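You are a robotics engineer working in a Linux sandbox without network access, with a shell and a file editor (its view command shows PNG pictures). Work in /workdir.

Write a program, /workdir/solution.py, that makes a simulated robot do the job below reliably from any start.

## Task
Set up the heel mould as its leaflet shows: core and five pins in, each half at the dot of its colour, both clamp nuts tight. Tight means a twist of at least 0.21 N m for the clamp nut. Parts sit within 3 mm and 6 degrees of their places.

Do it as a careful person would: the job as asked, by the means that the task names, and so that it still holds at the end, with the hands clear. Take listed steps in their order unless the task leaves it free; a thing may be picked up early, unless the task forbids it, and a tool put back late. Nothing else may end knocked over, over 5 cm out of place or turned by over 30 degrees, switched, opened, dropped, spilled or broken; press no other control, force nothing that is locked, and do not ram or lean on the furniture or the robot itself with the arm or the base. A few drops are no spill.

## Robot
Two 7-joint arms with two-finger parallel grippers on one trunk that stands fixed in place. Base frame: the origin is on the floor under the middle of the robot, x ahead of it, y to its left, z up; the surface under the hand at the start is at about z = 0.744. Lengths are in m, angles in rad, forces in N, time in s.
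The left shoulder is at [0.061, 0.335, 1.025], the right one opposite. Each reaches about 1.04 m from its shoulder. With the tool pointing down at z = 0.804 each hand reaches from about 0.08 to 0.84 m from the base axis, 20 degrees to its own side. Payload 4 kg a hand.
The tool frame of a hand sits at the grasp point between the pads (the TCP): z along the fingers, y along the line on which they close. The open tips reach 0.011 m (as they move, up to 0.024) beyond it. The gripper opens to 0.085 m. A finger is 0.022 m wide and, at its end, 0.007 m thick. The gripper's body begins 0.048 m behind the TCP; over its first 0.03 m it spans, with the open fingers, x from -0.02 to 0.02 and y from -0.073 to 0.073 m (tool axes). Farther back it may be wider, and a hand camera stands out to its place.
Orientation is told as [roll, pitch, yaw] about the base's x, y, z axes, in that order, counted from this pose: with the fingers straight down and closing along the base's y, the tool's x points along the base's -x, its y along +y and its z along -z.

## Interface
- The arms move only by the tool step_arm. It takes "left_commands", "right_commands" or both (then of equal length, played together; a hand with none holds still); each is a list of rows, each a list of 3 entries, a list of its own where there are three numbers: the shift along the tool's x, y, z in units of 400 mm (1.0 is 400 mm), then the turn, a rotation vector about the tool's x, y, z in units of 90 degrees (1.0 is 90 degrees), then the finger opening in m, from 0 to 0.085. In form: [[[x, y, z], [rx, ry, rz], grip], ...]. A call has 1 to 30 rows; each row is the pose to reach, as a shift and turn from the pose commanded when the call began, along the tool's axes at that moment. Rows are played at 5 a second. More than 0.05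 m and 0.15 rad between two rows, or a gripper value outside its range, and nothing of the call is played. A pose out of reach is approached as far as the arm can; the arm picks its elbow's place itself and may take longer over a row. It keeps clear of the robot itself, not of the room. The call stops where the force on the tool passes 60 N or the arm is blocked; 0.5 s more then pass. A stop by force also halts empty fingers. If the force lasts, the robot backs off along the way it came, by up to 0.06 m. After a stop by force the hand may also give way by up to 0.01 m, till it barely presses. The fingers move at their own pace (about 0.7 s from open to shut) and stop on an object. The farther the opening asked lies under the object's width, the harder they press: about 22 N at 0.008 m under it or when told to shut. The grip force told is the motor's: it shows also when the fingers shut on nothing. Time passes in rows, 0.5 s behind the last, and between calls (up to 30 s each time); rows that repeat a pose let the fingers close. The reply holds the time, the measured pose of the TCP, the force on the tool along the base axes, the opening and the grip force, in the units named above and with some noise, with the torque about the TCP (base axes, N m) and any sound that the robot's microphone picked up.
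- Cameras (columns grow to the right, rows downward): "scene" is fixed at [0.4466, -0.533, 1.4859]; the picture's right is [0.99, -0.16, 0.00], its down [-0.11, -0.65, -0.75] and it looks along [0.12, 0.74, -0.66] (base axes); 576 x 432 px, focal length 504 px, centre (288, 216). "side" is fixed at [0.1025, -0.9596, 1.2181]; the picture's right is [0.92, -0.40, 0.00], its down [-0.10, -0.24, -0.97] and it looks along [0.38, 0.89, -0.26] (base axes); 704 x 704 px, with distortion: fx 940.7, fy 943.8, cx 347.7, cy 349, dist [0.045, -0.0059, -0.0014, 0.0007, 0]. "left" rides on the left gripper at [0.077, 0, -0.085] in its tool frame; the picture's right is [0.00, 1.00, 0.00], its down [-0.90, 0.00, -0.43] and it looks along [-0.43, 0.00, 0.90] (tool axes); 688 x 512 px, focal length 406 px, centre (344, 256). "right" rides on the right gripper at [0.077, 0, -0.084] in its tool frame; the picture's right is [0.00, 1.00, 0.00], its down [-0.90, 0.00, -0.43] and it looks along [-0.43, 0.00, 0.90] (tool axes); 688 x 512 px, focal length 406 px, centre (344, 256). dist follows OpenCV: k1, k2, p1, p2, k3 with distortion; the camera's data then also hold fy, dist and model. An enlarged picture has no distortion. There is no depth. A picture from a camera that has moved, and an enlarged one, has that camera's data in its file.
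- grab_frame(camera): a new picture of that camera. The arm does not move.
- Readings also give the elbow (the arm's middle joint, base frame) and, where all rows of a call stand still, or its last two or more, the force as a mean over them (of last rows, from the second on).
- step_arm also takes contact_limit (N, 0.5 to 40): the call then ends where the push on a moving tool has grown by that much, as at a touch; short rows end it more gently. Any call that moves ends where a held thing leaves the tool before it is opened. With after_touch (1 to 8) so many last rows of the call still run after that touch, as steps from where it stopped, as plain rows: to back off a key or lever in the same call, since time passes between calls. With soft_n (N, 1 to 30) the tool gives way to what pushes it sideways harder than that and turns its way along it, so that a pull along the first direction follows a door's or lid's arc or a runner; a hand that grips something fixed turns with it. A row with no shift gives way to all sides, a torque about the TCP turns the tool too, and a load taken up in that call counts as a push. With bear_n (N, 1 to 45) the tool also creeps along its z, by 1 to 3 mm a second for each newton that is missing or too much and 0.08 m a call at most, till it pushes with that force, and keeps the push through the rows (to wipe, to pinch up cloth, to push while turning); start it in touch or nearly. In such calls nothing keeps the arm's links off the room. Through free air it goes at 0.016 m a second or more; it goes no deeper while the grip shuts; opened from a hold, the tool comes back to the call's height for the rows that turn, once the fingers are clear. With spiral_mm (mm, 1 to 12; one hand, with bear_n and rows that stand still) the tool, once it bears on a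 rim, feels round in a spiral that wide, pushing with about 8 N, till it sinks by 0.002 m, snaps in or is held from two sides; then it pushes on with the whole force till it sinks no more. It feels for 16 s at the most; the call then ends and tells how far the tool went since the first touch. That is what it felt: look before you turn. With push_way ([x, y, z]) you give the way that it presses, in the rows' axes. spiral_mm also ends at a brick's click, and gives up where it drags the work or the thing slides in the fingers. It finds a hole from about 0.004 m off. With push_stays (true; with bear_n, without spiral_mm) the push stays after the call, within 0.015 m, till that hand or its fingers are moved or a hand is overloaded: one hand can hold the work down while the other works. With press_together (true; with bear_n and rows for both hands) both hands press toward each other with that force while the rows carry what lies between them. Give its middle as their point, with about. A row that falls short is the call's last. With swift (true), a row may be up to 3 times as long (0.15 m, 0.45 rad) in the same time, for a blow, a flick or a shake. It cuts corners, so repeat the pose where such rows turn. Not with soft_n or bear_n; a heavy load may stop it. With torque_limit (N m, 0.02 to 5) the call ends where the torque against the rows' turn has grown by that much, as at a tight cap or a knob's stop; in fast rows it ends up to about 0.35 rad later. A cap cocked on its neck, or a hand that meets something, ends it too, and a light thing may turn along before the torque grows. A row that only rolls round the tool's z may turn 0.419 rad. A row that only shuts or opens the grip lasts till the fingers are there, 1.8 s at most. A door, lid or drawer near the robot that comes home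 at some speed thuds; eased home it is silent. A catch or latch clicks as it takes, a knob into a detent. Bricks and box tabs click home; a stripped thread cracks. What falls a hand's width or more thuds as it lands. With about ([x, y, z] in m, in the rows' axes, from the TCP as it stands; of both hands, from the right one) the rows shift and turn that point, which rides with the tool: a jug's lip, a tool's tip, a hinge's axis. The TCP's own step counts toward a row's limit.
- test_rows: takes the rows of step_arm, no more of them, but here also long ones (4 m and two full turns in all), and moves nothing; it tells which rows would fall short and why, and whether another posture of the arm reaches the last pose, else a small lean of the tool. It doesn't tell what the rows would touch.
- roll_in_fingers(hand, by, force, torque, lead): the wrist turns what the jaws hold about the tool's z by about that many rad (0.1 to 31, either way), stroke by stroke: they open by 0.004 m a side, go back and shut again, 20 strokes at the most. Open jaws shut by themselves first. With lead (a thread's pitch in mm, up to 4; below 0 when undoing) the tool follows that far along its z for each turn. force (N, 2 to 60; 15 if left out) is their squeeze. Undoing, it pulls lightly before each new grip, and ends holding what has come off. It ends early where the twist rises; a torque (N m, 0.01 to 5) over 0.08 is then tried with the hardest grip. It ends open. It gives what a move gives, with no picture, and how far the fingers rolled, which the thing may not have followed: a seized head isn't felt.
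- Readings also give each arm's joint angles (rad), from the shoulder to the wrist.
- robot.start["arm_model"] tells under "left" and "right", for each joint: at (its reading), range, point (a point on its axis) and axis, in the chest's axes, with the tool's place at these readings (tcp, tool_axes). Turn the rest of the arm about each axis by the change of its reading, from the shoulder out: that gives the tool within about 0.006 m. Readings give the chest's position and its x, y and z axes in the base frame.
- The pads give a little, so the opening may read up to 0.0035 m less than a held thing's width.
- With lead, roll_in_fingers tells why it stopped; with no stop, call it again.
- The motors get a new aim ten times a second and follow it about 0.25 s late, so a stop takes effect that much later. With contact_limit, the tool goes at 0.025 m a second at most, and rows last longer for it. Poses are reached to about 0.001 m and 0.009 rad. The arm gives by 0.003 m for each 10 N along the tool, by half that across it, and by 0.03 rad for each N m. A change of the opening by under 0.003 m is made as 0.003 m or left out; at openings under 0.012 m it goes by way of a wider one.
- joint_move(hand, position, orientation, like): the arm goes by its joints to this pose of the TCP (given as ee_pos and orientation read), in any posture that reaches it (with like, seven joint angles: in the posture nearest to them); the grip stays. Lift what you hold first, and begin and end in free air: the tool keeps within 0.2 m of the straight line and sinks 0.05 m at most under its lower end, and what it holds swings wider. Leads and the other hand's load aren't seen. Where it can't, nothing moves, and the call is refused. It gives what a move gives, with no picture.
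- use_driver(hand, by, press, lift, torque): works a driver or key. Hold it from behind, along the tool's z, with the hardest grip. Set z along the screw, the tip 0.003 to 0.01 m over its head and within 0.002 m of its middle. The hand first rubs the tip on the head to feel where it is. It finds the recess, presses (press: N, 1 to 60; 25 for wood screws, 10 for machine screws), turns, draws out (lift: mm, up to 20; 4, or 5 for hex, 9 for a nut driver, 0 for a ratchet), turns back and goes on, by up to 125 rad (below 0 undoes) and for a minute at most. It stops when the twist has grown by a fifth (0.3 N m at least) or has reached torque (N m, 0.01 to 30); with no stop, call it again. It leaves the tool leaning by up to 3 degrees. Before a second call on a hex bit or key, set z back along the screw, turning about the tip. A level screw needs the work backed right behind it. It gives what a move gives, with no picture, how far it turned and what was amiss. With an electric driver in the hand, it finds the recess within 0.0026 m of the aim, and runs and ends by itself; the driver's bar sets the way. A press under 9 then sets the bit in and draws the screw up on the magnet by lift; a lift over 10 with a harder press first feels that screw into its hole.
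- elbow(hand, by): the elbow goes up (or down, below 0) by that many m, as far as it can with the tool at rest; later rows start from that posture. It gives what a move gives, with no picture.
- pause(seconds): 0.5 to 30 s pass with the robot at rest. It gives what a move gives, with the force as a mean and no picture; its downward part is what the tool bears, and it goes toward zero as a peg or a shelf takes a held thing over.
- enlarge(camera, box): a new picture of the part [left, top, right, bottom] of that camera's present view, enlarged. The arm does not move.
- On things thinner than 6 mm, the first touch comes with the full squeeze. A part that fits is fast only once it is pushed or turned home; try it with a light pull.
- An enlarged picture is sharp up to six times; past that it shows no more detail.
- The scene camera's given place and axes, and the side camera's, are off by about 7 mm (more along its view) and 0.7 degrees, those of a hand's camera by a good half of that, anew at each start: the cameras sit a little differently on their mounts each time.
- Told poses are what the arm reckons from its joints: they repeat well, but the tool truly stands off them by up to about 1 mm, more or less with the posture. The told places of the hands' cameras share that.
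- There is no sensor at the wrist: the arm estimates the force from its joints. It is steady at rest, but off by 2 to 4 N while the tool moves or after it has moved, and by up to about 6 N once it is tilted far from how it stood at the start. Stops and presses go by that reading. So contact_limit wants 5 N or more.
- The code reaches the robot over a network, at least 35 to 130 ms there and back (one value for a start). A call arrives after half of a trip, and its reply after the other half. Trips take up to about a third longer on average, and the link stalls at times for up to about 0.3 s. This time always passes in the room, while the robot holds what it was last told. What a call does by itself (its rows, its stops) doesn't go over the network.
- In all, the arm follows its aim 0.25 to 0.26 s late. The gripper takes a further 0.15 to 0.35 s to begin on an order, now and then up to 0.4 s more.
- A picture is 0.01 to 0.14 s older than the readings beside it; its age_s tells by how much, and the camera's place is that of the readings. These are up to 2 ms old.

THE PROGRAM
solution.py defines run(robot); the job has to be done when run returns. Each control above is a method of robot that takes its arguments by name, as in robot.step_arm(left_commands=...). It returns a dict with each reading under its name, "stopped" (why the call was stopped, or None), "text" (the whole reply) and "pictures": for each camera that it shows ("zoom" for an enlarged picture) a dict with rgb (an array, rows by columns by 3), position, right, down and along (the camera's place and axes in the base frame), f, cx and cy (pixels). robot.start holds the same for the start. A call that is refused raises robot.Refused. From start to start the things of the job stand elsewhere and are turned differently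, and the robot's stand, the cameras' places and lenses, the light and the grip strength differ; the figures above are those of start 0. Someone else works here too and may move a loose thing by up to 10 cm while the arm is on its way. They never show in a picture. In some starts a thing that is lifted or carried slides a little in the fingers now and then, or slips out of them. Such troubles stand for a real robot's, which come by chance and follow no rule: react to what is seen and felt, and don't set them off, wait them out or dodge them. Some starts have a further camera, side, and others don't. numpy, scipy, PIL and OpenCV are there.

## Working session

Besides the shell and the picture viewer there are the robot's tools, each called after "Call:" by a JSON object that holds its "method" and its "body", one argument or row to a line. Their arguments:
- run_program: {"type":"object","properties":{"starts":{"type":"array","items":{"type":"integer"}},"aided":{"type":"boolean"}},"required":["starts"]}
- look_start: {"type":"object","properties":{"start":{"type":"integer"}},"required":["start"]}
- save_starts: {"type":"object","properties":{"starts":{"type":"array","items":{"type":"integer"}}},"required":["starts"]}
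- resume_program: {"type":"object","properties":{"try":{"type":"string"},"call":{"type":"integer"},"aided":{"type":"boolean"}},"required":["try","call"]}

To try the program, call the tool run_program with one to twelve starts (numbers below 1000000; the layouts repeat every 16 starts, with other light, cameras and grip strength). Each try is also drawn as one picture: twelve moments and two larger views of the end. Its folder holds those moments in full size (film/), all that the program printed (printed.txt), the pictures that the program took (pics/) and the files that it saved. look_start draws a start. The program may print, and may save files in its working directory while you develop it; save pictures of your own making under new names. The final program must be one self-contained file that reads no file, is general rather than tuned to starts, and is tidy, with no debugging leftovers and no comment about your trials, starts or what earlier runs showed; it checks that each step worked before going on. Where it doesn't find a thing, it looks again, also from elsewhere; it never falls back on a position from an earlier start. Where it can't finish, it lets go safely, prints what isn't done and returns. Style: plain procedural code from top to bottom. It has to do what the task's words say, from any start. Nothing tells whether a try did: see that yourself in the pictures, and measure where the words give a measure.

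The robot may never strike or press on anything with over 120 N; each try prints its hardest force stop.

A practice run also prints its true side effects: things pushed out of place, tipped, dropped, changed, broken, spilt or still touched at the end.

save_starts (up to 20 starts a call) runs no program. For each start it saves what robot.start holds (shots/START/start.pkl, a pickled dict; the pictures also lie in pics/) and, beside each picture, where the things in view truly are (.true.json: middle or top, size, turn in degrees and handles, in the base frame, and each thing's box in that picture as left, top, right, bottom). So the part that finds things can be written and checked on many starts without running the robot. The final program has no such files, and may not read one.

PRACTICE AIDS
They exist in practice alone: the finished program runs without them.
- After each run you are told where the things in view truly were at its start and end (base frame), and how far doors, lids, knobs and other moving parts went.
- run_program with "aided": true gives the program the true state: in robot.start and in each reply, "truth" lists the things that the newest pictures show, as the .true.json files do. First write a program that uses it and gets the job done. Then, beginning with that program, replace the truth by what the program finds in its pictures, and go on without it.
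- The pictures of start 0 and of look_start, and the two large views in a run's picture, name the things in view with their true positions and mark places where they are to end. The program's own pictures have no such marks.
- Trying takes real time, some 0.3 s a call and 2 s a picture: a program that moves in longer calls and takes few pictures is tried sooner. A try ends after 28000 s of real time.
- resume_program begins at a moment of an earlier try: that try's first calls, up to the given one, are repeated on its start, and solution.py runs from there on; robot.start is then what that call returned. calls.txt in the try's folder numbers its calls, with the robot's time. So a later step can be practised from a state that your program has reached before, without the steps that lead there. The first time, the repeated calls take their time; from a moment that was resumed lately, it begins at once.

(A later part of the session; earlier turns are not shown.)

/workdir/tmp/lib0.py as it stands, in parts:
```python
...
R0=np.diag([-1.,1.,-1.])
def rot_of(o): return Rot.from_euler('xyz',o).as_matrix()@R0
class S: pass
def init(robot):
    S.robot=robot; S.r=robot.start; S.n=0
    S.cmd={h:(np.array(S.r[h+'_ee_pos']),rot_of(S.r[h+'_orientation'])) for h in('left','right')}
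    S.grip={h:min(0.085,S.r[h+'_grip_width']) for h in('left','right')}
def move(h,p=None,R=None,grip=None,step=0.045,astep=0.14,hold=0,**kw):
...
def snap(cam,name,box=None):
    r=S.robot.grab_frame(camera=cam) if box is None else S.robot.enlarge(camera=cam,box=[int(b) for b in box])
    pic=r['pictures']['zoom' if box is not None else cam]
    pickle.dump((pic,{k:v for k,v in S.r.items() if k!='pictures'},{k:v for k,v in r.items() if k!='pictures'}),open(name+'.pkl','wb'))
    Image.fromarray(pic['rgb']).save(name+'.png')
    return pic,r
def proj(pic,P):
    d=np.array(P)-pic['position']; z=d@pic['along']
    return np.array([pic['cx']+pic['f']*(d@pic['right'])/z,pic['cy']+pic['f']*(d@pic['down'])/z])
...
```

Call:
{"method": "run_program", "body": {
  "starts": [0],
  "aided": true
}}

```text
start 0: the program ran to its end; ended at 8 s after 12 calls; force stops 0; side effects: none; picture: runs/002_start0/film.png
truly, at the start (base frame, m): pocket core middle [0.493, 0.177, 0.758], turned 151.0 degrees; core pin middle [0.775, 0.202, 0.764], turned -87.0 degrees; core pin middle [0.776, 0.171, 0.764], turned -87.0 degrees; core pin middle [0.778, 0.139, 0.764], turned -87.0 degrees; core pin middle [0.78, 0.107, 0.764], turned -87.0 degrees; core pin middle [0.781, 0.075, 0.764], turned -87.0 degrees; chase frame middle [0.683, -0.115, 0.751], turned -4.0 degrees; red dot mould half middle [0.517, 0.416, 0.757], turned -39.0 degrees; blue dot mould half middle [0.615, 0.282, 0.757], turned -158.0 degrees; top plate middle [0.744, 0.474, 0.751], turned 57.0 degrees; sprue bush middle [0.725, 0.198, 0.755], turned 99.0 degrees; clamp nut middle [0.462, 0.098, 0.753], turned 144.0 degrees; clamp nut middle [0.474, 0.019, 0.753], turned 29.0 degrees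; red block heel middle [0.612, -0.324, 0.767], turned -73.0 degrees
truly, at the end (base frame, m): pocket core middle [0.493, 0.177, 0.758], turned 151.0 degrees; core pin middle [0.775, 0.202, 0.764], turned -87.0 degrees; core pin middle [0.776, 0.171, 0.764], turned -87.0 degrees; core pin middle [0.778, 0.139, 0.764], turned -87.0 degrees; core pin middle [0.78, 0.107, 0.764], turned -87.0 degrees; core pin middle [0.781, 0.075, 0.764], turned -87.0 degrees; chase frame middle [0.683, -0.115, 0.751], turned -4.0 degrees; red dot mould half middle [0.517, 0.416, 0.757], turned -39.0 degrees; blue dot mould half middle [0.615, 0.282, 0.757], turned -158.0 degrees; top plate middle [0.744, 0.474, 0.751], turned 57.0 degrees; sprue bush middle [0.725, 0.198, 0.755], turned 99.0 degrees; clamp nut middle [0.462, 0.098, 0.753], turned 144.0 degrees; clamp nut middle [0.474, 0.019, 0.753], turned 29.0 degrees; core pin rack middle [0.778, 0.139, 0.752], turned -87.0 degrees; bush stand middle [0.801, 0.003, 0.754], turned -85.0 degrees; mould leaflet middle [0.923, 0.154, 0.877], turned -86.0 degrees
3]), 'right': array([7.e-04, 1.e+00, 5.e-04]), 'down': array([ 0.7008, -0.0008,  0.7133]), 'along': array([ 7.133e-01, -1.000e-04, -7.008e-01]), 'f': 944.7, 'cx': 15.9, 'cy': 130.3, 'age_s': 0.044, 'rgb': (512, 688, 3)}
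[{'name': 'pocket core', 'centre': [0.493, 0.177, 0.758], 'size': [0.035, 0.026, 0.026], 'yaw': 151.0, 'tilt': 0, 'foot_top_z': [0.744, 0.771]}, {'name': 'core pin', 'centre': [0.775, 0.202, 0.764], 'size': [0.004, 0.004, 0.03], 'yaw': -87.0, 'tilt': 0, 'foot_top_z': [0.749, 0.779]}, {'name': 'core pin', 'centre': [0.776, 0.171, 0.764], 'size': [0.004, 0.004, 0.03], 'yaw': -87.0, 'tilt': 0, 'foot_top_z': [0.749, 0.779]}, {'name': 'core pin', 'centre': [0.778, 0.139, 0.764], 'size': [0.004, 0.004, 0.03], 'yaw': -87.0, 'tilt': 0, 'foot_top_z': [0.749, 0.779]}, {'name': 'core pin', 'centre': [0.78, 0.107, 0.764], 'size': [0.004, 0.004, 0.03], 'yaw': -87.0, 'tilt': 0, 'foot_top_z': [0.749, 0.779]}, {'name': 'core pin', 'centre': [0.781, 0.075, 0.764], 'size': [0.004, 0.004, 0.03], 'yaw': -87.0, 'tilt': 0, 'foot_top_z': [0.749, 0.779]}, {'name': 'chase frame', 'centre': [0.683, -0.115, 0.751], 'size': [0.164, 0.104, 0.013], 'yaw': -4.0, 'tilt': 0, 'foot_top_z': [0.744, 0.757]}, {'name': 'red dot mould half', 'centre': [0.517, 0.416, 0.757], 'size': [0.086, 0.04, 0.026], 'yaw': -39.0, 'tilt': 0, 'foot_top_z': [0.744, 0.77]}, {'name': 'blue dot mould half', 'centre': [0.615, 0.282, 0.757], 'size': [0.086, 0.04, 0.026], 'yaw': -158.0, 'tilt': 0, 'foot_top_z': [0.744, 0.77]}, {'name': 'top plate', 'centre': [0.744, 0.474, 0.751], 'size': [0.164, 0.058, 0.014], 'yaw': 57.0, 'tilt': 0, 'foot_top_z': [0.744, 0.758]}, {'name': 'sprue bush', 'centre': [0.725, 0.198, 0.755], 'size': [0.026, 0.026, 0.026], 'yaw': 99.0, 'tilt': 61, 'foot_top_z': [0.735, 0.775]}, {'name': 'clamp nut', 'centre': [0.462, 0.098, 0.753], 'size': [0.03, 0.029, 0.018], 'yaw': 144.0, 'tilt': 0, 'foot_top_z': [0.744, 0.762]}, {'name': 'clamp nut', 'centre': [0.474, 0.019, 0.753], 'size': [0.03, 0.029, 0.018], 'yaw':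 29.0, 'tilt': 0, 'foot_top_z': [0.744, 0.762]}, {'name': 'core pin rack', 'centre': [0.778, 0.139, 0.752], 'size': [0.16, 0.03, 0.016], 'yaw': -87.0, 'tilt': 0, 'foot_top_z': [0.744, 0.76]}, {'name': 'bush stand', 'centre': [0.801, 0.003, 0.754], 'size': [0.04, 0.04, 0.02], 'yaw': -85.0, 'tilt': 0, 'foot_top_z': [0.744, 0.764]}, {'name': 'mould leaflet', 'centre': [0.923, 0.154, 0.877], 'size': [0.42, 0.193, 0.265], 'yaw': -86.0, 'tilt': 0, 'foot_top_z': [0.744, 1.01]}]
```

```bash
cd /workdir; ls -R runs | head -70; cat runs/002_start0/calls.txt; cut -c1-600 runs/002_start0/printed.txt
```

```text
runs:
002_start0

runs/002_start0:
base.pkl
base.png
calls.txt
film
film.png
leaf.pkl
leaf.png
leaf0.pkl
leaf0.png
leaf1.pkl
leaf1.png
leaf2.pkl
leaf2.png
leaf3.pkl
leaf3.png
pics
printed.txt
side0.pkl
side0.png
side1.pkl
side1.png
side2.pkl
side2.png
side3.pkl
side3.png
solution.py

runs/002_start0/film:
00_0s.png
01_0s.png
02_0s.png
03_6s.png
04_6s.png
05_6s.png
06_6s.png
07_6s.png
08_6s.png
09_8s.png
10_8s.png
11_8s.png

runs/002_start0/pics:
000_left.json
000_left.png
000_right.json
000_right.png
000_scene.json
000_scene.png
000_side.json
000_side.png
002_left.json
002_left.png
003_zoom.json
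003_zoom.png
004_zoom.json
004_zoom.png
005_zoom.json
005_zoom.png
006_zoom.json
006_zoom.png
009_left.json
009_left.png
010_zoom.json
010_zoom.png
011_zoom.json
011_zoom.png
1 2.8 s step_arm
2 2.9 s grab_frame
3 3.1 s enlarge
4 3.4 s enlarge
5 3.8 s enlarge
6 4.1 s enlarge
7 6.5 s step_arm
8 6.6 s grab_frame
9 6.9 s enlarge
10 7.2 s enlarge
11 7.6 s enlarge
12 7.9 s enlarge
[{'name': 'pocket core', 'centre': [0.493, 0.177, 0.758], 'size': [0.035, 0.026, 0.026], 'yaw': 151.0, 'tilt': 0, 'foot_top_z': [0.744, 0.771]}, {'name': 'core pin', 'centre': [0.775, 0.202, 0.764], 'size': [0.004, 0.004, 0.03], 'yaw': -87.0, 'tilt': 0, 'foot_top_z': [0.749, 0.779]}, {'name': 'core pin', 'centre': [0.776, 0.171, 0.764], 'size': [0.004, 0.004, 0.03], 'yaw': -87.0, 'tilt': 0, 'foot_top_z': [0.749, 0.779]}, {'name': 'core pin', 'centre': [0.778, 0.139, 0.764], 'size': [0.004, 0.004, 0.03], 'yaw': -87.0, 'tilt': 0, 'foot_top_z': [0.749, 0.779]}, {'name': 'core pin', 'centre': [0.7
t: 2.8
left_ee_pos: [0.66, 0.1416, 1.06]
left_orientation: [0.0, -0.349, -0.002]
left_force: [1.0, 0.4, 0.4]
left_moment: [-0.16, 0.34, -0.38]
left_grip_width: 0.0851
left_finger_force: 0.0
left_joint angles: [0.888, 0.698, 1.108, 1.169, -0.641, 1.257, -3.058]
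left_elbow: [0.2402, 0.122, 1.3431]
right_ee_pos: [0.4485, -0.0994, 1.116]
right_orientation: [0.0, 0.0, 0.0]
right_force: [0.9, 0.0, -0.2]
right_moment: [0.09, 0.11, 0.06]
right_grip_width: 0.0851
right_finger_force: 0.0
right_joint angles: [0.276, 0.361, -0.403, 1.218, 0.14, 1.587, 2.489]
right_elbow: [0.2028, -0.2962, 1.419]
left joints allow a turn about the tool's z of: [6.283, 0.0]
chest position: [-0.0001, 0.0001, 1.0249]
chest axes: [[1.0, 0.0, 0.0], [0.0, 1.0, 0.0], [0.0, 0.0, 1.0]]
dict_keys(['stopped', 'text', 't', 'left_ee_pos', 'left_orientation', 'left_force', 'left_moment', 'left_grip_width', 'left_finger_force', 'left_joint angles', 'left_elbow', 'right_ee_pos', 'right_orientation', 'right_force', 'right_moment', 'right_grip_width', 'right_finger_force', 'right_joint angles', 'right_elbow', "left joints allow a turn about the tool's z of", 'chest position', 'chest axes', 'truth', 'pictures']) dict_keys([])
taken
dict_keys(['stopped', 'text', 'taken', 'truth', 'pictures'])
2.33 times; it has an f, cx and cy of its own {'position': array([0.5594, 0.1423, 1.1134]), 'right': array([7.e-04, 1.e+00, 2.e-04]), 'down': array([ 7.007e-01, -6.000e-04,  7.135e-01]), 'along': array([ 7.135e-01, -4.000e-04, -7.007e-01]), 'f': 944.7, 'cx': 667.5, 'cy': 502.7, 'age_s': 0.049, 'rgb': (512, 688, 3)}
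2.33 times; it has an f, cx and cy of its own {'position': array([0.5593, 0.1423, 1.1133]), 'right': array([7.e-04, 1.e+00, 4.e-04]), 'down': array([ 7.008e-01, -7.000e-04,  7.134e-01]), 'along': array([ 7.134e-01, -3.000e-04, -7.008e-01]), 'f': 944.7, 'cx': 15.9, 'cy': 502.7, 'age_s': 0.049, 'rgb': (512, 688, 3)}
2.33 times; it has an f, cx and cy of its own {'position': array([0.5593, 0.1423, 1.1133]), 'right': array([7.e-04, 1.e+00, 5.e-04]), 'down': array([ 7.008e-01, -7.000e-04,  7.133e-01]), 'along': array([ 7.133e-01, -2.000e-04, -7.008e-01]), 'f': 944.7, 'cx': 667.5, 'cy': 130.3, 'age_s': 0.047, 'rgb': (512, 688, 3)}
2.33 times; it has an f, cx and cy of its own {'position': array([0.5594, 0.1423, 1.1133]), 'right': array([7.e-04, 1.e+00, 5.e-04]), 'down': array([ 0.7008, -0.0008,  0.7133]), 'along': array([ 7.133e-01, -1.000e-04, -7.008e-01]), 'f': 944.7, 'cx': 15.9, 'cy': 130.3, 'age_s': 0.044, 'rgb': (512, 688, 3)}
[{'name': 'pocket core', 'centre': [0.493, 0.177, 0.758], 'size': [0.035, 0.026, 0.026], 'yaw': 151.0, 'tilt': 0, 'foot_top_z': [0.744, 0.771]}, {'name': 'core pin', 'centre': [0.775, 0.202, 0.764], 'size': [0.004, 0.004, 0.03], 'yaw': -87.0, 'tilt': 0, 'foot_top_z': [0.749, 0.779]}, {'name': 'core pin', 'centre': [0.776, 0.171, 0.764], 'size': [0.004, 0.004, 0.03], 'yaw': -87.0, 'tilt': 0, 'foot_top_z': [0.749, 0.779]}, {'name': 'core pin', 'centre': [0.778, 0.139, 0.764], 'size': [0.004, 0.004, 0.03], 'yaw': -87.0, 'tilt': 0, 'foot_top_z': [0.749, 0.779]}, {'name': 'core pin', 'centre': [0.7
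```

```bash
cd /workdir; cat > tmp/mont.py <<'E'
import sys
from PIL import Image, ImageDraw
out=sys.argv[1]; cols=int(sys.argv[2]); fs=sys.argv[3:]
rot=0; scale=1
while fs and fs[0].startswith('-'):
    if fs[0]=='-r': rot=180
    elif fs[0].startswith('-s'): scale=float(fs[0][2:])
    fs=fs[1:]
ims=[Image.open(f).convert('RGB').rotate(rot) for f in fs]
ims=[i.resize((int(i.width*scale),int(i.height*scale)),Image.LANCZOS) for i in ims]
w=max(i.width for i in ims);h=max(i.height for i in ims)
W=Image.new('RGB',(w*cols,h*((len(ims)+cols-1)//cols)))
for k,i in enumerate(ims):
    ImageDraw.Draw(i).text((3,3),'/'.join(fs[k].split('/')[-2:]),fill=(255,255,0))
    W.paste(i,(w*(k%cols),h*(k//cols)))
W.save(out)
E
R=runs/002_start0; python3 tmp/mont.py tmp/a.png 2 -r $R/leaf3.png $R/leaf2.png $R/leaf1.png $R/leaf0.png; python3 tmp/mont.py tmp/b.png 3 $R/base.png $R/side?.png $R/leaf.png
```

```text
(no output)
```

View /workdir/tmp/a.png

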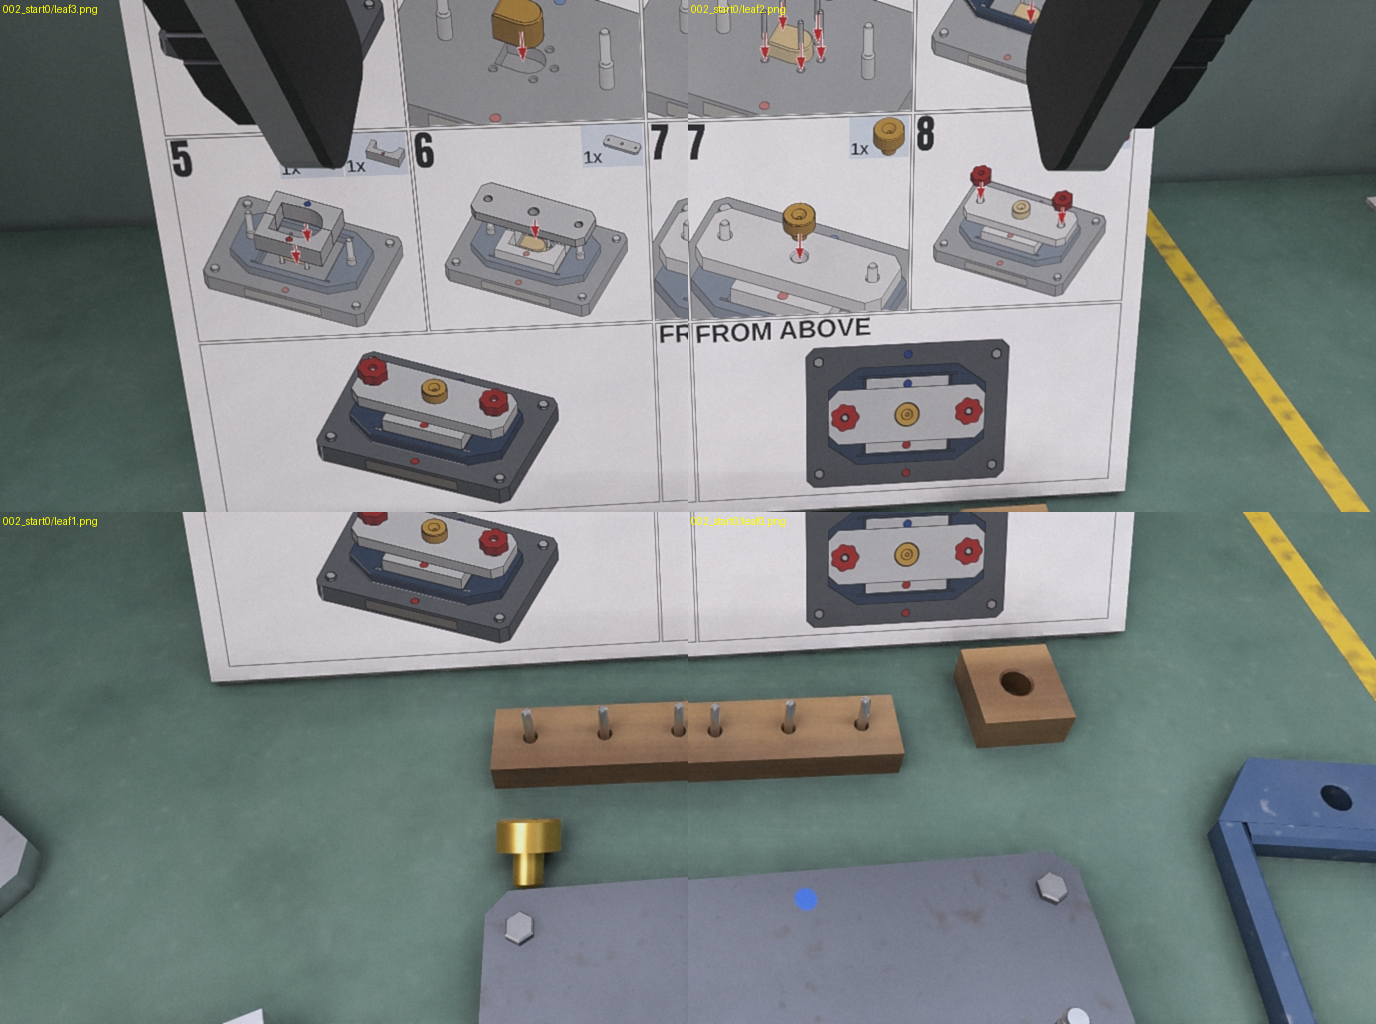

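View /workdir/tmp/b.png

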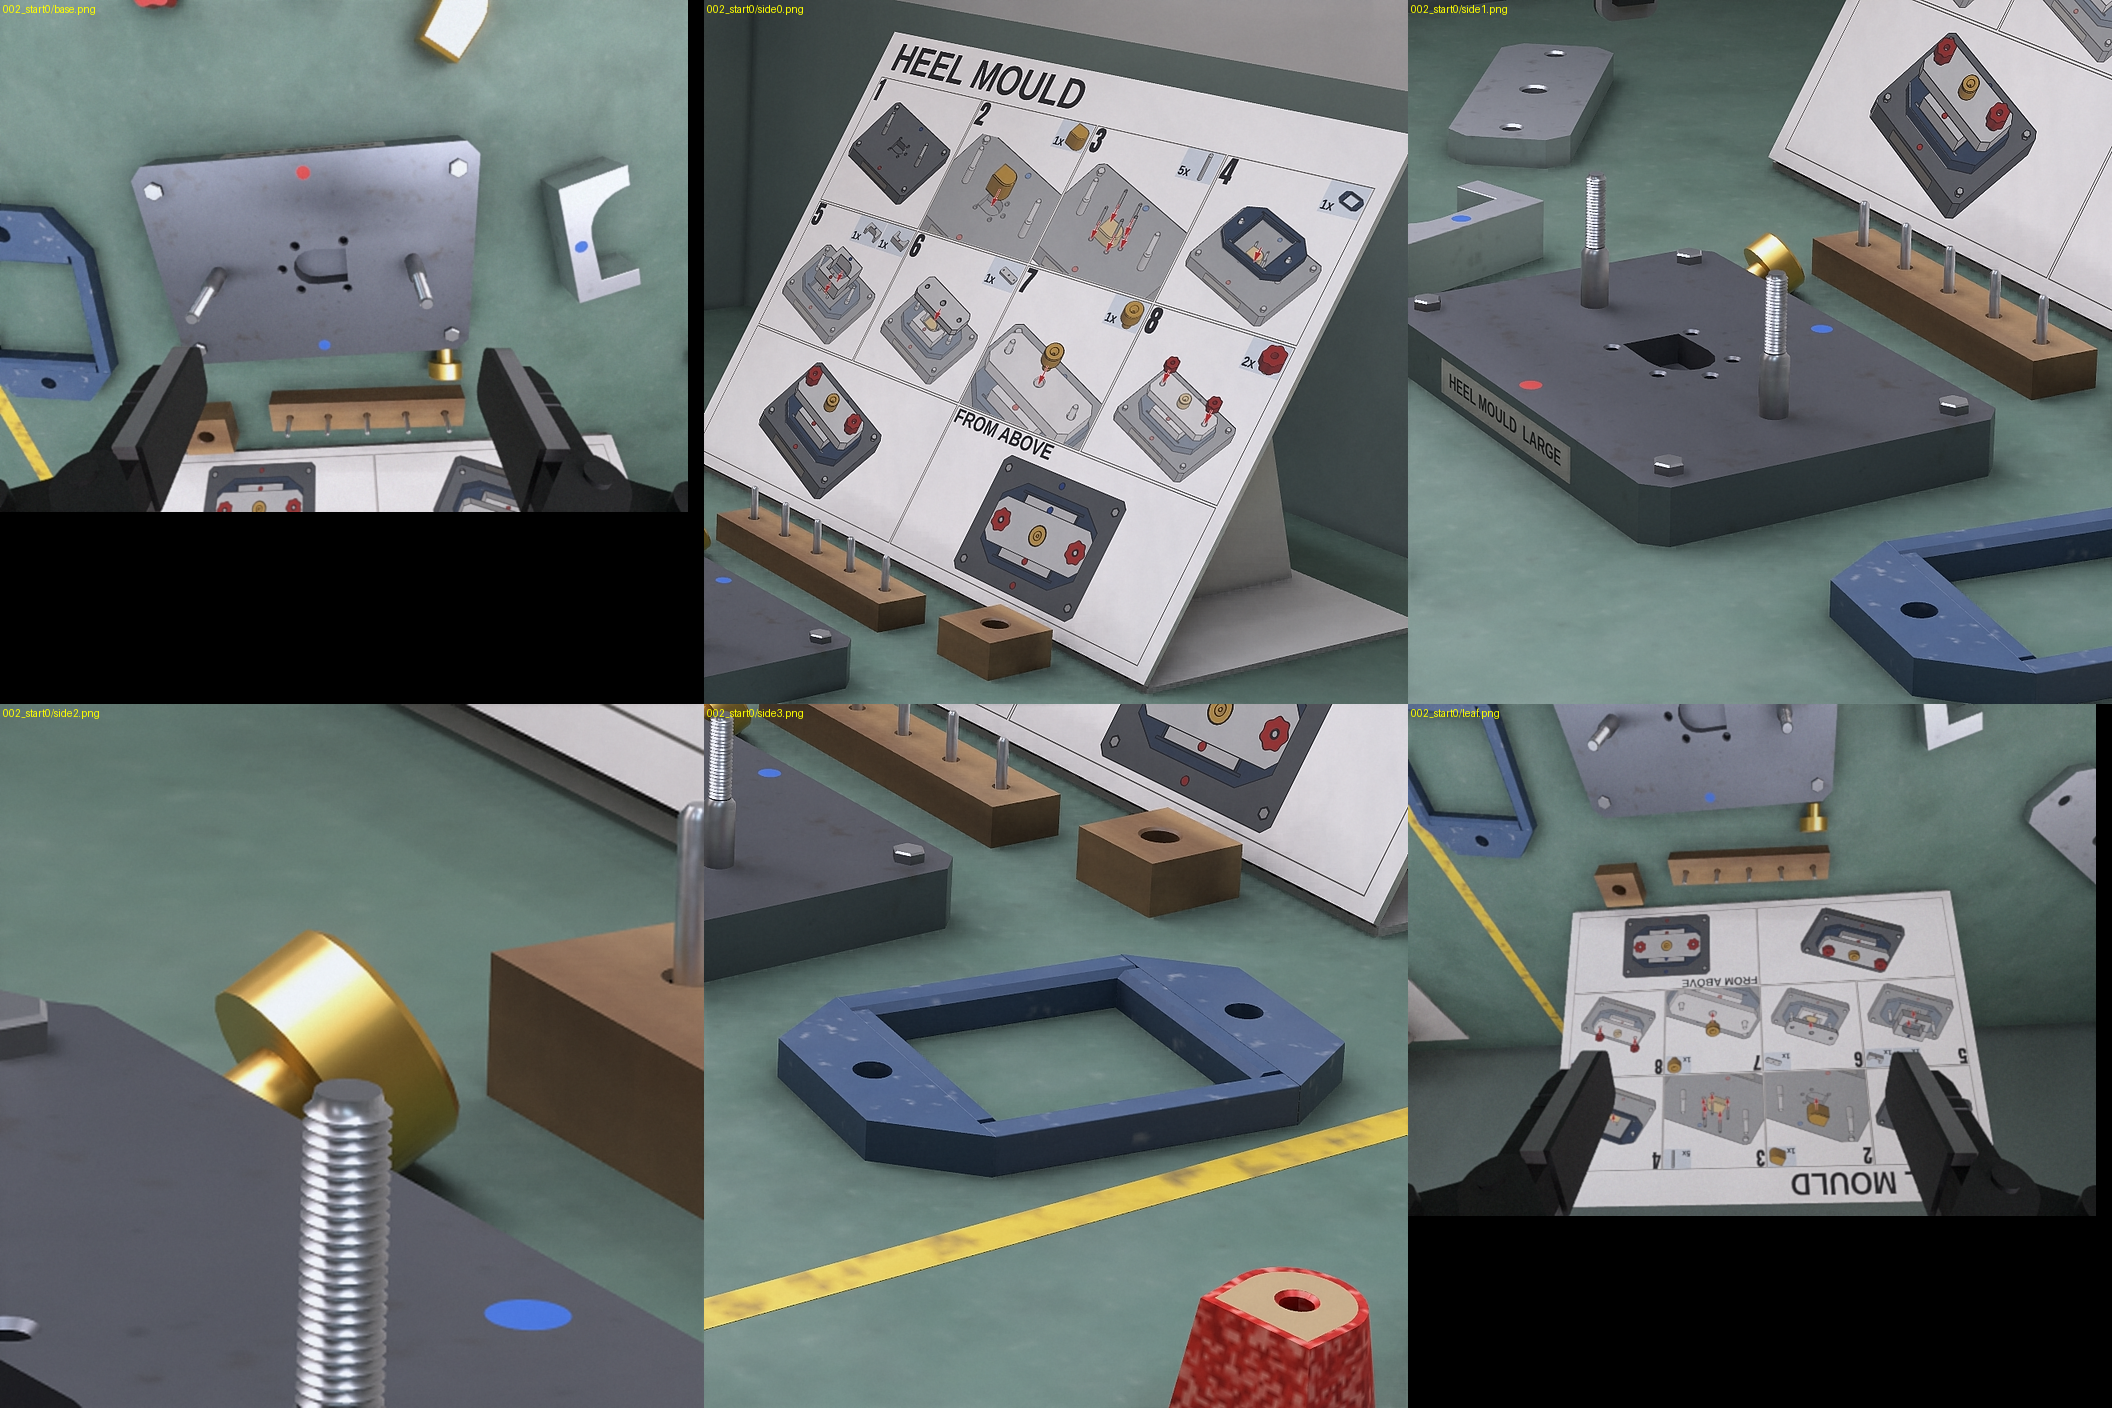

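```bash
cd /workdir
cat >> tmp/lib0.py <<'E'
CAMP=np.array([0.077,0,-0.085]); CAMA=np.array([-0.43,0,0.903]); CAMA/=np.linalg.norm(CAMA)
def ori(yaw,pitch=0,roll=0):
    return Rot.from_euler('z',yaw,degrees=True).as_matrix()@Rot.from_euler('y',pitch,degrees=True).as_matrix()@Rot.from_euler('x',roll,degrees=True).as_matrix()@R0
def look(h,P,yaw,pitch=0,dist=0.25,roll=0):
    R=ori(yaw,pitch,roll); p=np.array(P)-R@(CAMP+CAMA*dist)
    r=move(h,p,R,hold=2)
    print('look',np.round(p,3),np.round(np.array(r[h+'_ee_pos'])-p,4),r[h+'_joint angles'])
    return r
def zoom(h,name,P,size):
    r=S.r; R=rot_of(r[h+'_orientation']); p=np.array(r[h+'_ee_pos'])
    pic=dict(position=p+R@CAMP,along=R@CAMA,right=R@[0,1,0],down=R@np.cross(CAMA,[0,1,0]),f=405.9,cx=344,cy=256)
    c=proj(pic,P); s=size/2*405.9/((np.array(P)-pic['position'])@pic['along'])
    b=np.clip([c[0]-s*688/512,c[1]-s,c[0]+s*688/512,c[1]+s],0,[688,512,688,512])
    return snap(h,name,b)
E
cat tmp/lib0.py > solution.py; cat >> solution.py <<'E'
def run(robot):
    init(robot)
    move('right',[0.45,-0.35,1.05])
    B=[0.635,0.105,0.764]
    for i,(yaw,pitch,d) in enumerate([(-10,0,0.27),(-10,25,0.27),(-10,-15,0.27),(-90,0,0.27),(-90,25,0.27),(-170,20,0.27),(-260,0,0.27)]):
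        look('left',B,yaw,pitch,d)
        zoom('left',f'base{i}',B,0.22)
        zoom('left',f'basez{i}',B,0.07)
    move('left',[0.5,0.3,0.95],ori(-130)); move('left',None,ori(-20))
    for nm,P,sz in [('core',[0.493, 0.177, 0.758],0.06),('red',[0.517, 0.416, 0.757],0.11),('blue',[0.615, 0.282, 0.757],0.11),('top',[0.744, 0.474, 0.751],0.18),('nut',[0.462, 0.098, 0.753],0.05),('bush',[0.725, 0.198, 0.755],0.05)]:
        for i,(yaw,pitch) in enumerate([(-10,25 if nm not in('top','bush') else 10),(-10,-15),(-100,0)]):
            look('left',P,yaw,pitch,0.25); zoom('left',f'{nm}{i}',P,sz)
    P=[0.778, 0.139, 0.764]
    for i,(yaw,pitch) in enumerate([(-10,0),(-40,-15)]):
        look('left',P,yaw,pitch,0.25); zoom('left',f'rack{i}',P,0.14); zoom('left',f'rackz{i}',P,0.05)
    move('left',[0.45,0.35,1.0],ori(-10))
    P=[0.683, -0.115, 0.751]
    for i,(yaw,pitch) in enumerate([(0,25),(0,-15),(-90,20),(-60,0)]):
        look('right',P,yaw,pitch,0.27); zoom('right',f'frame{i}',P,0.19)
    zoom('right','framez',[0.64,-0.14,0.757],0.06)
    for i,(yaw,pitch) in enumerate([(0,0),(20,-20),(-50,0)]):
        look('right',B,yaw,pitch,0.30); zoom('right',f'rbase{i}',B,0.22)
E
```

```text
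(no output)
```

Call:
{"method": "run_program", "body": {
  "starts": [0],
  "aided": true
}}

```text
start 0: the program ran to its end; ended at 119 s after 82 calls; force stops 0; side effects: none; picture: runs/003_start0/film.png
truly, at the start (base frame, m): pocket core middle [0.493, 0.177, 0.758], turned 151.0 degrees; core pin middle [0.775, 0.202, 0.764], turned -87.0 degrees; core pin middle [0.776, 0.171, 0.764], turned -87.0 degrees; core pin middle [0.778, 0.139, 0.764], turned -87.0 degrees; core pin middle [0.78, 0.107, 0.764], turned -87.0 degrees; core pin middle [0.781, 0.075, 0.764], turned -87.0 degrees; chase frame middle [0.683, -0.115, 0.751], turned -4.0 degrees; red dot mould half middle [0.517, 0.416, 0.757], turned -39.0 degrees; blue dot mould half middle [0.615, 0.282, 0.757], turned -158.0 degrees; top plate middle [0.744, 0.474, 0.751], turned 57.0 degrees; sprue bush middle [0.725, 0.198, 0.755], turned 99.0 degrees; clamp nut middle [0.462, 0.098, 0.753], turned 144.0 degrees; clamp nut middle [0.474, 0.019, 0.753], turned 29.0 degrees; red block heel middle [0.612, -0.324, 0.767], turned -73.0 degrees
truly, at the end (base frame, m): pocket core middle [0.493, 0.177, 0.758], turned 151.0 degrees; core pin middle [0.775, 0.202, 0.764], turned -87.0 degrees; core pin middle [0.776, 0.171, 0.764], turned -87.0 degrees; core pin middle [0.778, 0.139, 0.764], turned -87.0 degrees; core pin middle [0.78, 0.107, 0.764], turned -87.0 degrees; core pin middle [0.781, 0.075, 0.764], turned -87.0 degrees; chase frame middle [0.683, -0.115, 0.751], turned -4.0 degrees; red dot mould half middle [0.517, 0.416, 0.757], turned -39.0 degrees; blue dot mould half middle [0.615, 0.282, 0.757], turned -158.0 degrees; top plate middle [0.744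, 0.474, 0.751], turned 57.0 degrees; sprue bush middle [0.725, 0.198, 0.755], turned 99.0 degrees; clamp nut middle [0.462, 0.098, 0.753], turned 144.0 degrees; clamp nut middle [0.474, 0.019, 0.753], turned 29.0 degrees; core pin rack middle [0.778, 0.139, 0.752], turned -87.0 degrees; bush stand middle [0.801, 0.003, 0.754], turned -85.0 degrees; mould leaflet middle [0.923, 0.154, 0.877], turned -86.0 degrees
6, 1.492, 2.061, -1.166, 1.105, -0.576]
look [0.548 0.41  0.897] [-0.0226  0.0041 -0.0338] [0.506, 1.22, 1.552, 1.454, -1.002, 1.696, -1.997]
look [0.452 0.427 0.885] [-0.0186  0.0035 -0.0529] [0.419, 0.871, 1.422, 2.436, -1.6, 1.216, -0.925]
look [0.522 0.446 0.898] [-0.0225  0.0039 -0.0399] [0.49, 0.888, 1.382, 1.972, -1.182, 1.166, -0.021]
look [0.646 0.276 0.897] [-0.0255  0.0047 -0.0098] [0.538, 1.257, 1.534, 0.976, -1.143, 1.908, -2.477]
look [0.55  0.293 0.885] [-0.0207  0.0042 -0.0287] [0.93, 1.002, 1.545, 2.215, -1.602, 1.171, -1.592]
look [0.62  0.312 0.898] [-0.0251  0.0046 -0.0164] [0.74, 1.005, 1.438, 1.691, -1.194, 1.3, -0.49]
look [0.738 0.475 0.895] [-0.0252  0.004   0.0016] [0.12, 1.227, 1.447, 0.766, -1.26, 1.716, -2.316]
look [0.679 0.485 0.879] [-0.0216  0.0033 -0.0104] [0.325, 1.11, 1.417, 1.66, -1.588, 1.349, -1.614]
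look [0.749 0.504 0.892] [-0.0254  0.0044  0.0019] [0.131, 1.178, 1.384, 0.979, -1.311, 1.536, -0.571]
look [0.493 0.092 0.893] [-0.0236  0.0043 -0.0339] [1.114, 1.316, 1.682, 1.47, -1.194, 1.904, -2.548]
look [0.397 0.109 0.881] [-0.0186  0.0037 -0.0524] [1.705, 1.391, 1.883, 2.445, -1.592, 1.361, -2.155]
look [0.467 0.128 0.894] [-0.0215  0.0047 -0.0393] [1.384, 1.244, 1.789, 2.059, -1.335, 1.48, -0.67]
look [0.719 0.199 0.899] [-0.0277  0.0045  0.0064] [0.623, 1.278, 1.677, 0.925, -1.407, 1.806, -2.627]
look [0.66  0.209 0.883] [-0.0235  0.0042 -0.0045] [0.981, 1.306, 1.749, 1.813, -1.667, 1.438, -2.084]
look [0.73  0.228 0.896] [-0.0271  0.0049  0.0076] [0.688, 1.288, 1.731, 1.201, -1.494, 1.665, -0.853]
look [0.748 0.144 0.905] [-0.0293  0.005   0.0143] [0.733, 1.278, 1.726, 0.997, -1.494, 1.681, -2.674]
look [0.728 0.181 0.892] [-0.0263  0.0048  0.0088] [0.817, 1.286, 1.71, 1.497, -1.707, 1.553, -1.738]
look [ 0.715 -0.115  0.911] [-0.072  -0.0632  0.0371] [0.175, 1.18, -0.438, 0.243, 0.314, 2.044, 2.833]
look [ 0.604 -0.115  0.894] [-0.0687 -0.0632  0.0247] [-0.03, 0.449, -0.578, 1.902, 0.73, 0.625, 2.133]
look [ 0.683 -0.133  0.914] [-0.0717 -0.0634  0.0337] [-0.241, 0.654, -0.508, 1.415, -0.031, 0.967, 1.457]
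look [ 0.663 -0.081  0.91 ] [-0.0714 -0.0629  0.0316] [0.117, 0.651, -0.428, 1.349, 0.346, 1.103, 1.503]
look [0.583 0.105 0.95 ] [-0.0753 -0.0636  0.0218] [0.412, 0.731, -0.656, 1.178, 0.532, 1.309, 2.089]
look [0.529 0.067 0.921] [-0.0426 -0.0414  0.0358] [0.375, 0.607, -0.668, 1.489, 0.639, 1.045, 2.075]
look [0.602 0.145 0.95 ] [-0.0271 -0.0569  0.0277] [0.644, 1.178, -0.414, 0.093, 0.351, 1.953, 1.372]
```

```bash
cd /workdir; R=runs/003_start0; head -12 $R/printed.txt; python3 tmp/mont.py tmp/a.png 3 $R/base[0-2].png $R/basez[0-2].png
```

```text
look [0.597 0.112 0.923] [-0.0003  0.     -0.0006] [0.721, 0.799, 0.696, 1.194, -0.494, 1.311, -3.023]
look [0.666 0.099 0.924] [-0.0319  0.0056 -0.0009] [0.567, 1.201, 1.26, 0.482, -1.108, 1.997, -3.06]
look [0.557 0.119 0.907] [-0.0265  0.0049 -0.0223] [1.37, 0.976, 1.531, 2.035, -1.415, 0.972, -2.225]
look [0.635 0.144 0.923] [-0.0309  0.0058 -0.0084] [0.984, 0.911, 1.295, 1.508, -0.995, 1.229, -1.171]
look [0.635 0.073 0.924] [-0.032   0.0054 -0.0063] [1.14, 1.18, 1.449, 1.091, -0.754, 1.48, -1.672]
look [0.618 0.102 0.927] [-0.0318  0.0055 -0.0099] [1.227, 0.689, 1.045, 1.834, -0.742, 0.501, -0.051]
look [0.642 0.067 0.923] [-0.0319  0.0057 -0.0046] [0.752, 0.71, 0.529, 1.34, -0.36, 0.99, 1.204]
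look [0.524 0.171 0.898] [-0.0238  0.0041 -0.0302] [0.944, 1.112, 1.407, 1.464, -0.955, 1.669, -2.506]
look [0.428 0.188 0.886] [-0.0198  0.0038 -0.0486] [1.443, 0.97, 1.613, 2.513, -1.667, 0.988, -1.721]
look [0.498 0.207 0.899] [-0.0233  0.0042 -0.0366] [1.176, 0.906, 1.492, 2.061, -1.166, 1.105, -0.576]
look [0.548 0.41  0.897] [-0.0226  0.0041 -0.0338] [0.506, 1.22, 1.552, 1.454, -1.002, 1.696, -1.997]
look [0.452 0.427 0.885] [-0.0186  0.0035 -0.0529] [0.419, 0.871, 1.422, 2.436, -1.6, 1.216, -0.925]
```

View /workdir/tmp/a.png

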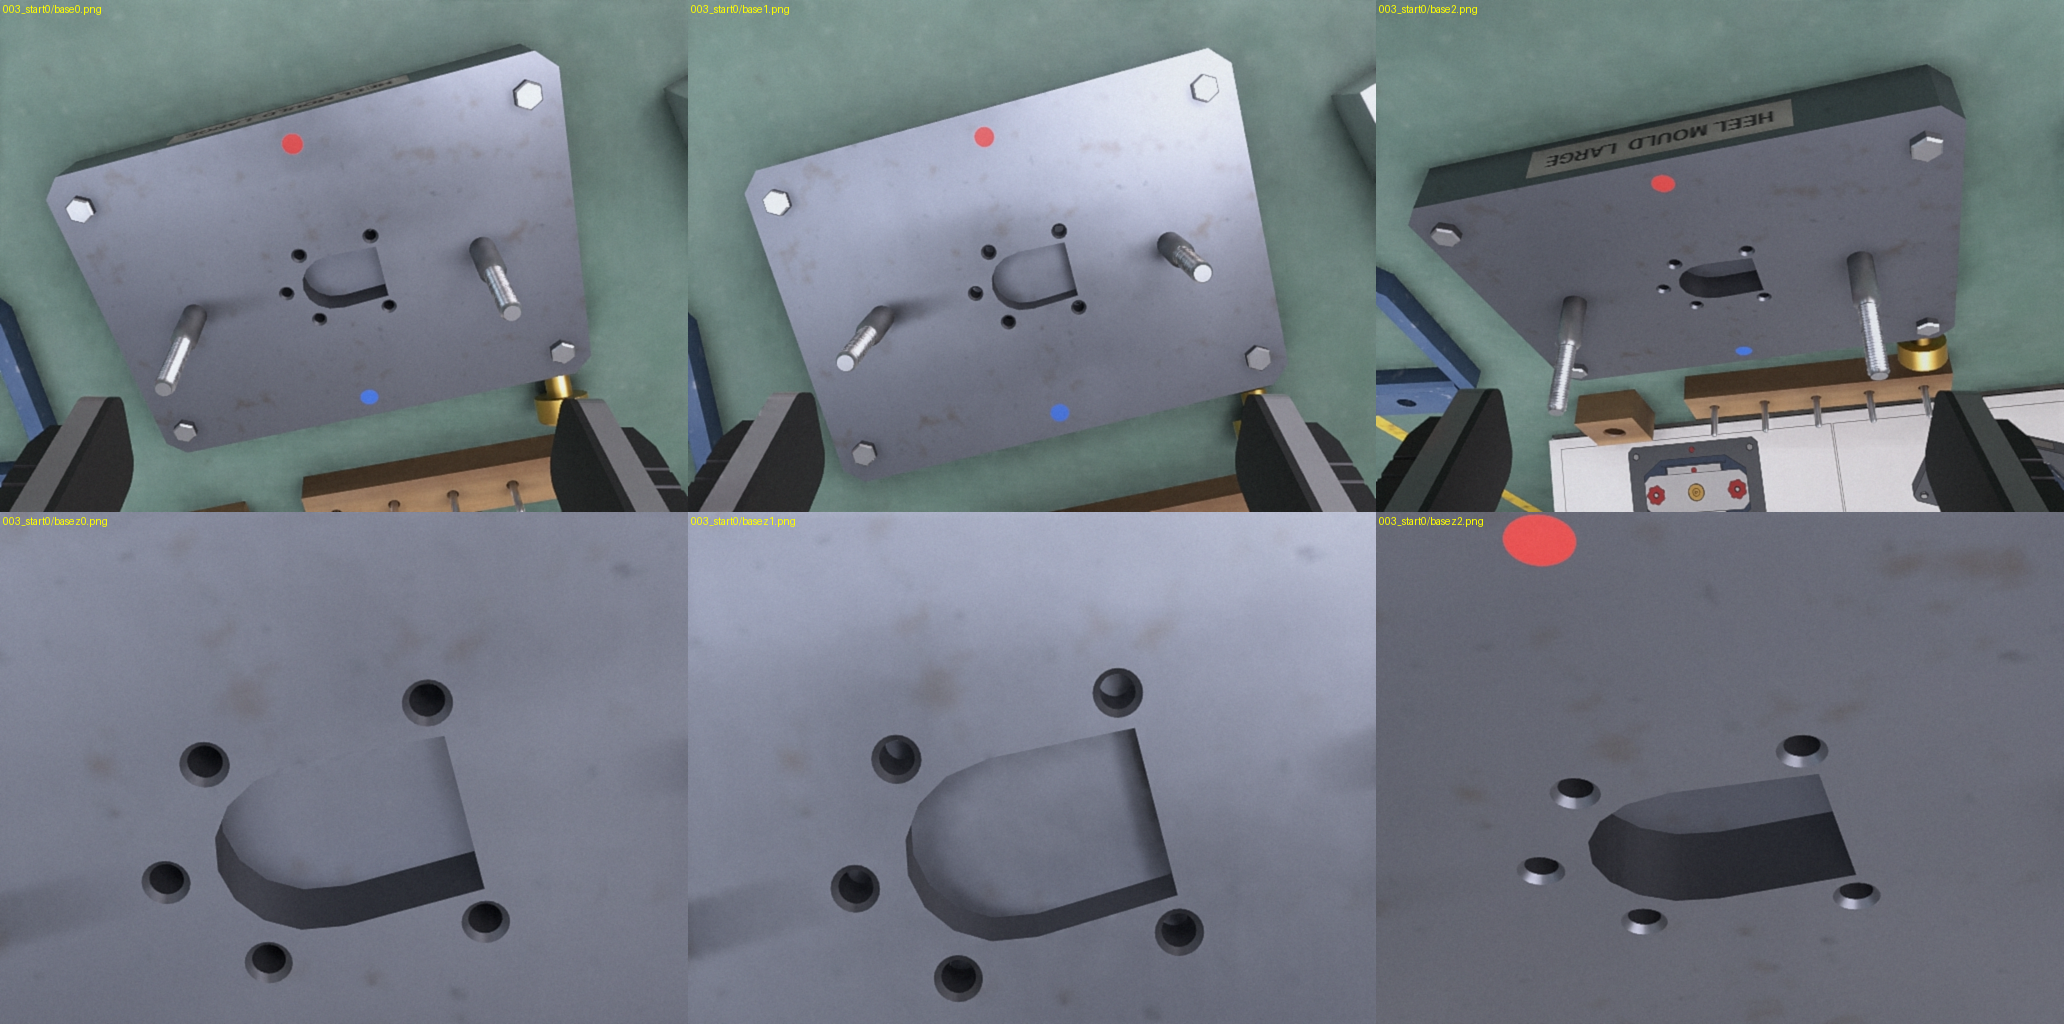

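View /workdir/runs/003_start0/film.png

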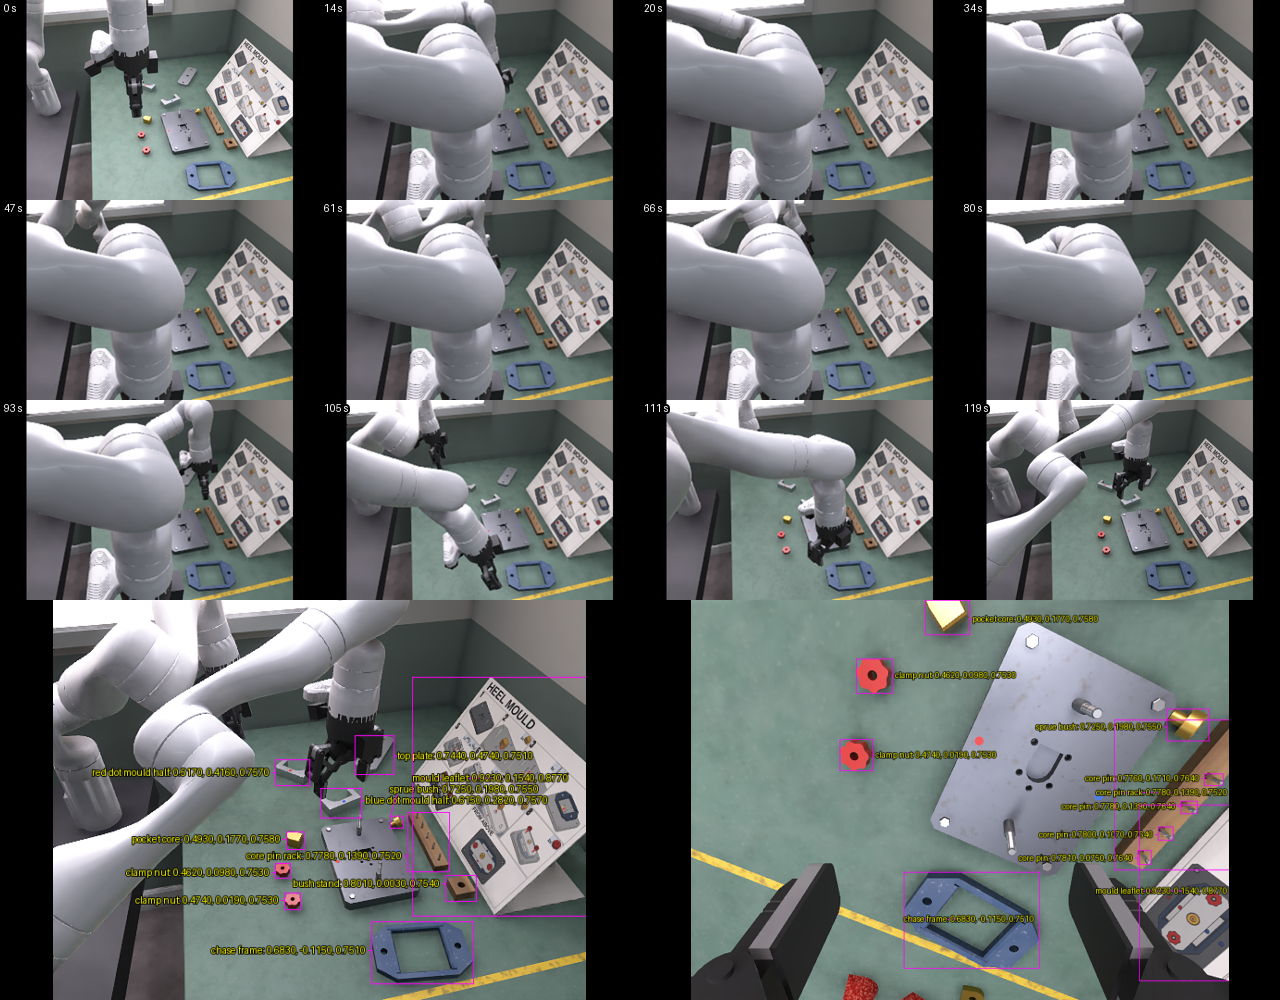

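```bash
cd /workdir; R=runs/003_start0; python3 tmp/mont.py tmp/a.png 4 -s0.7 $R/core[0-2].png $R/bush1.png $R/red[01].png $R/blue[01].png $R/nut[01].png $R/top[01].png $R/frame[01].png $R/rackz1.png $R/bush2.png
```

```text
(no output)
```

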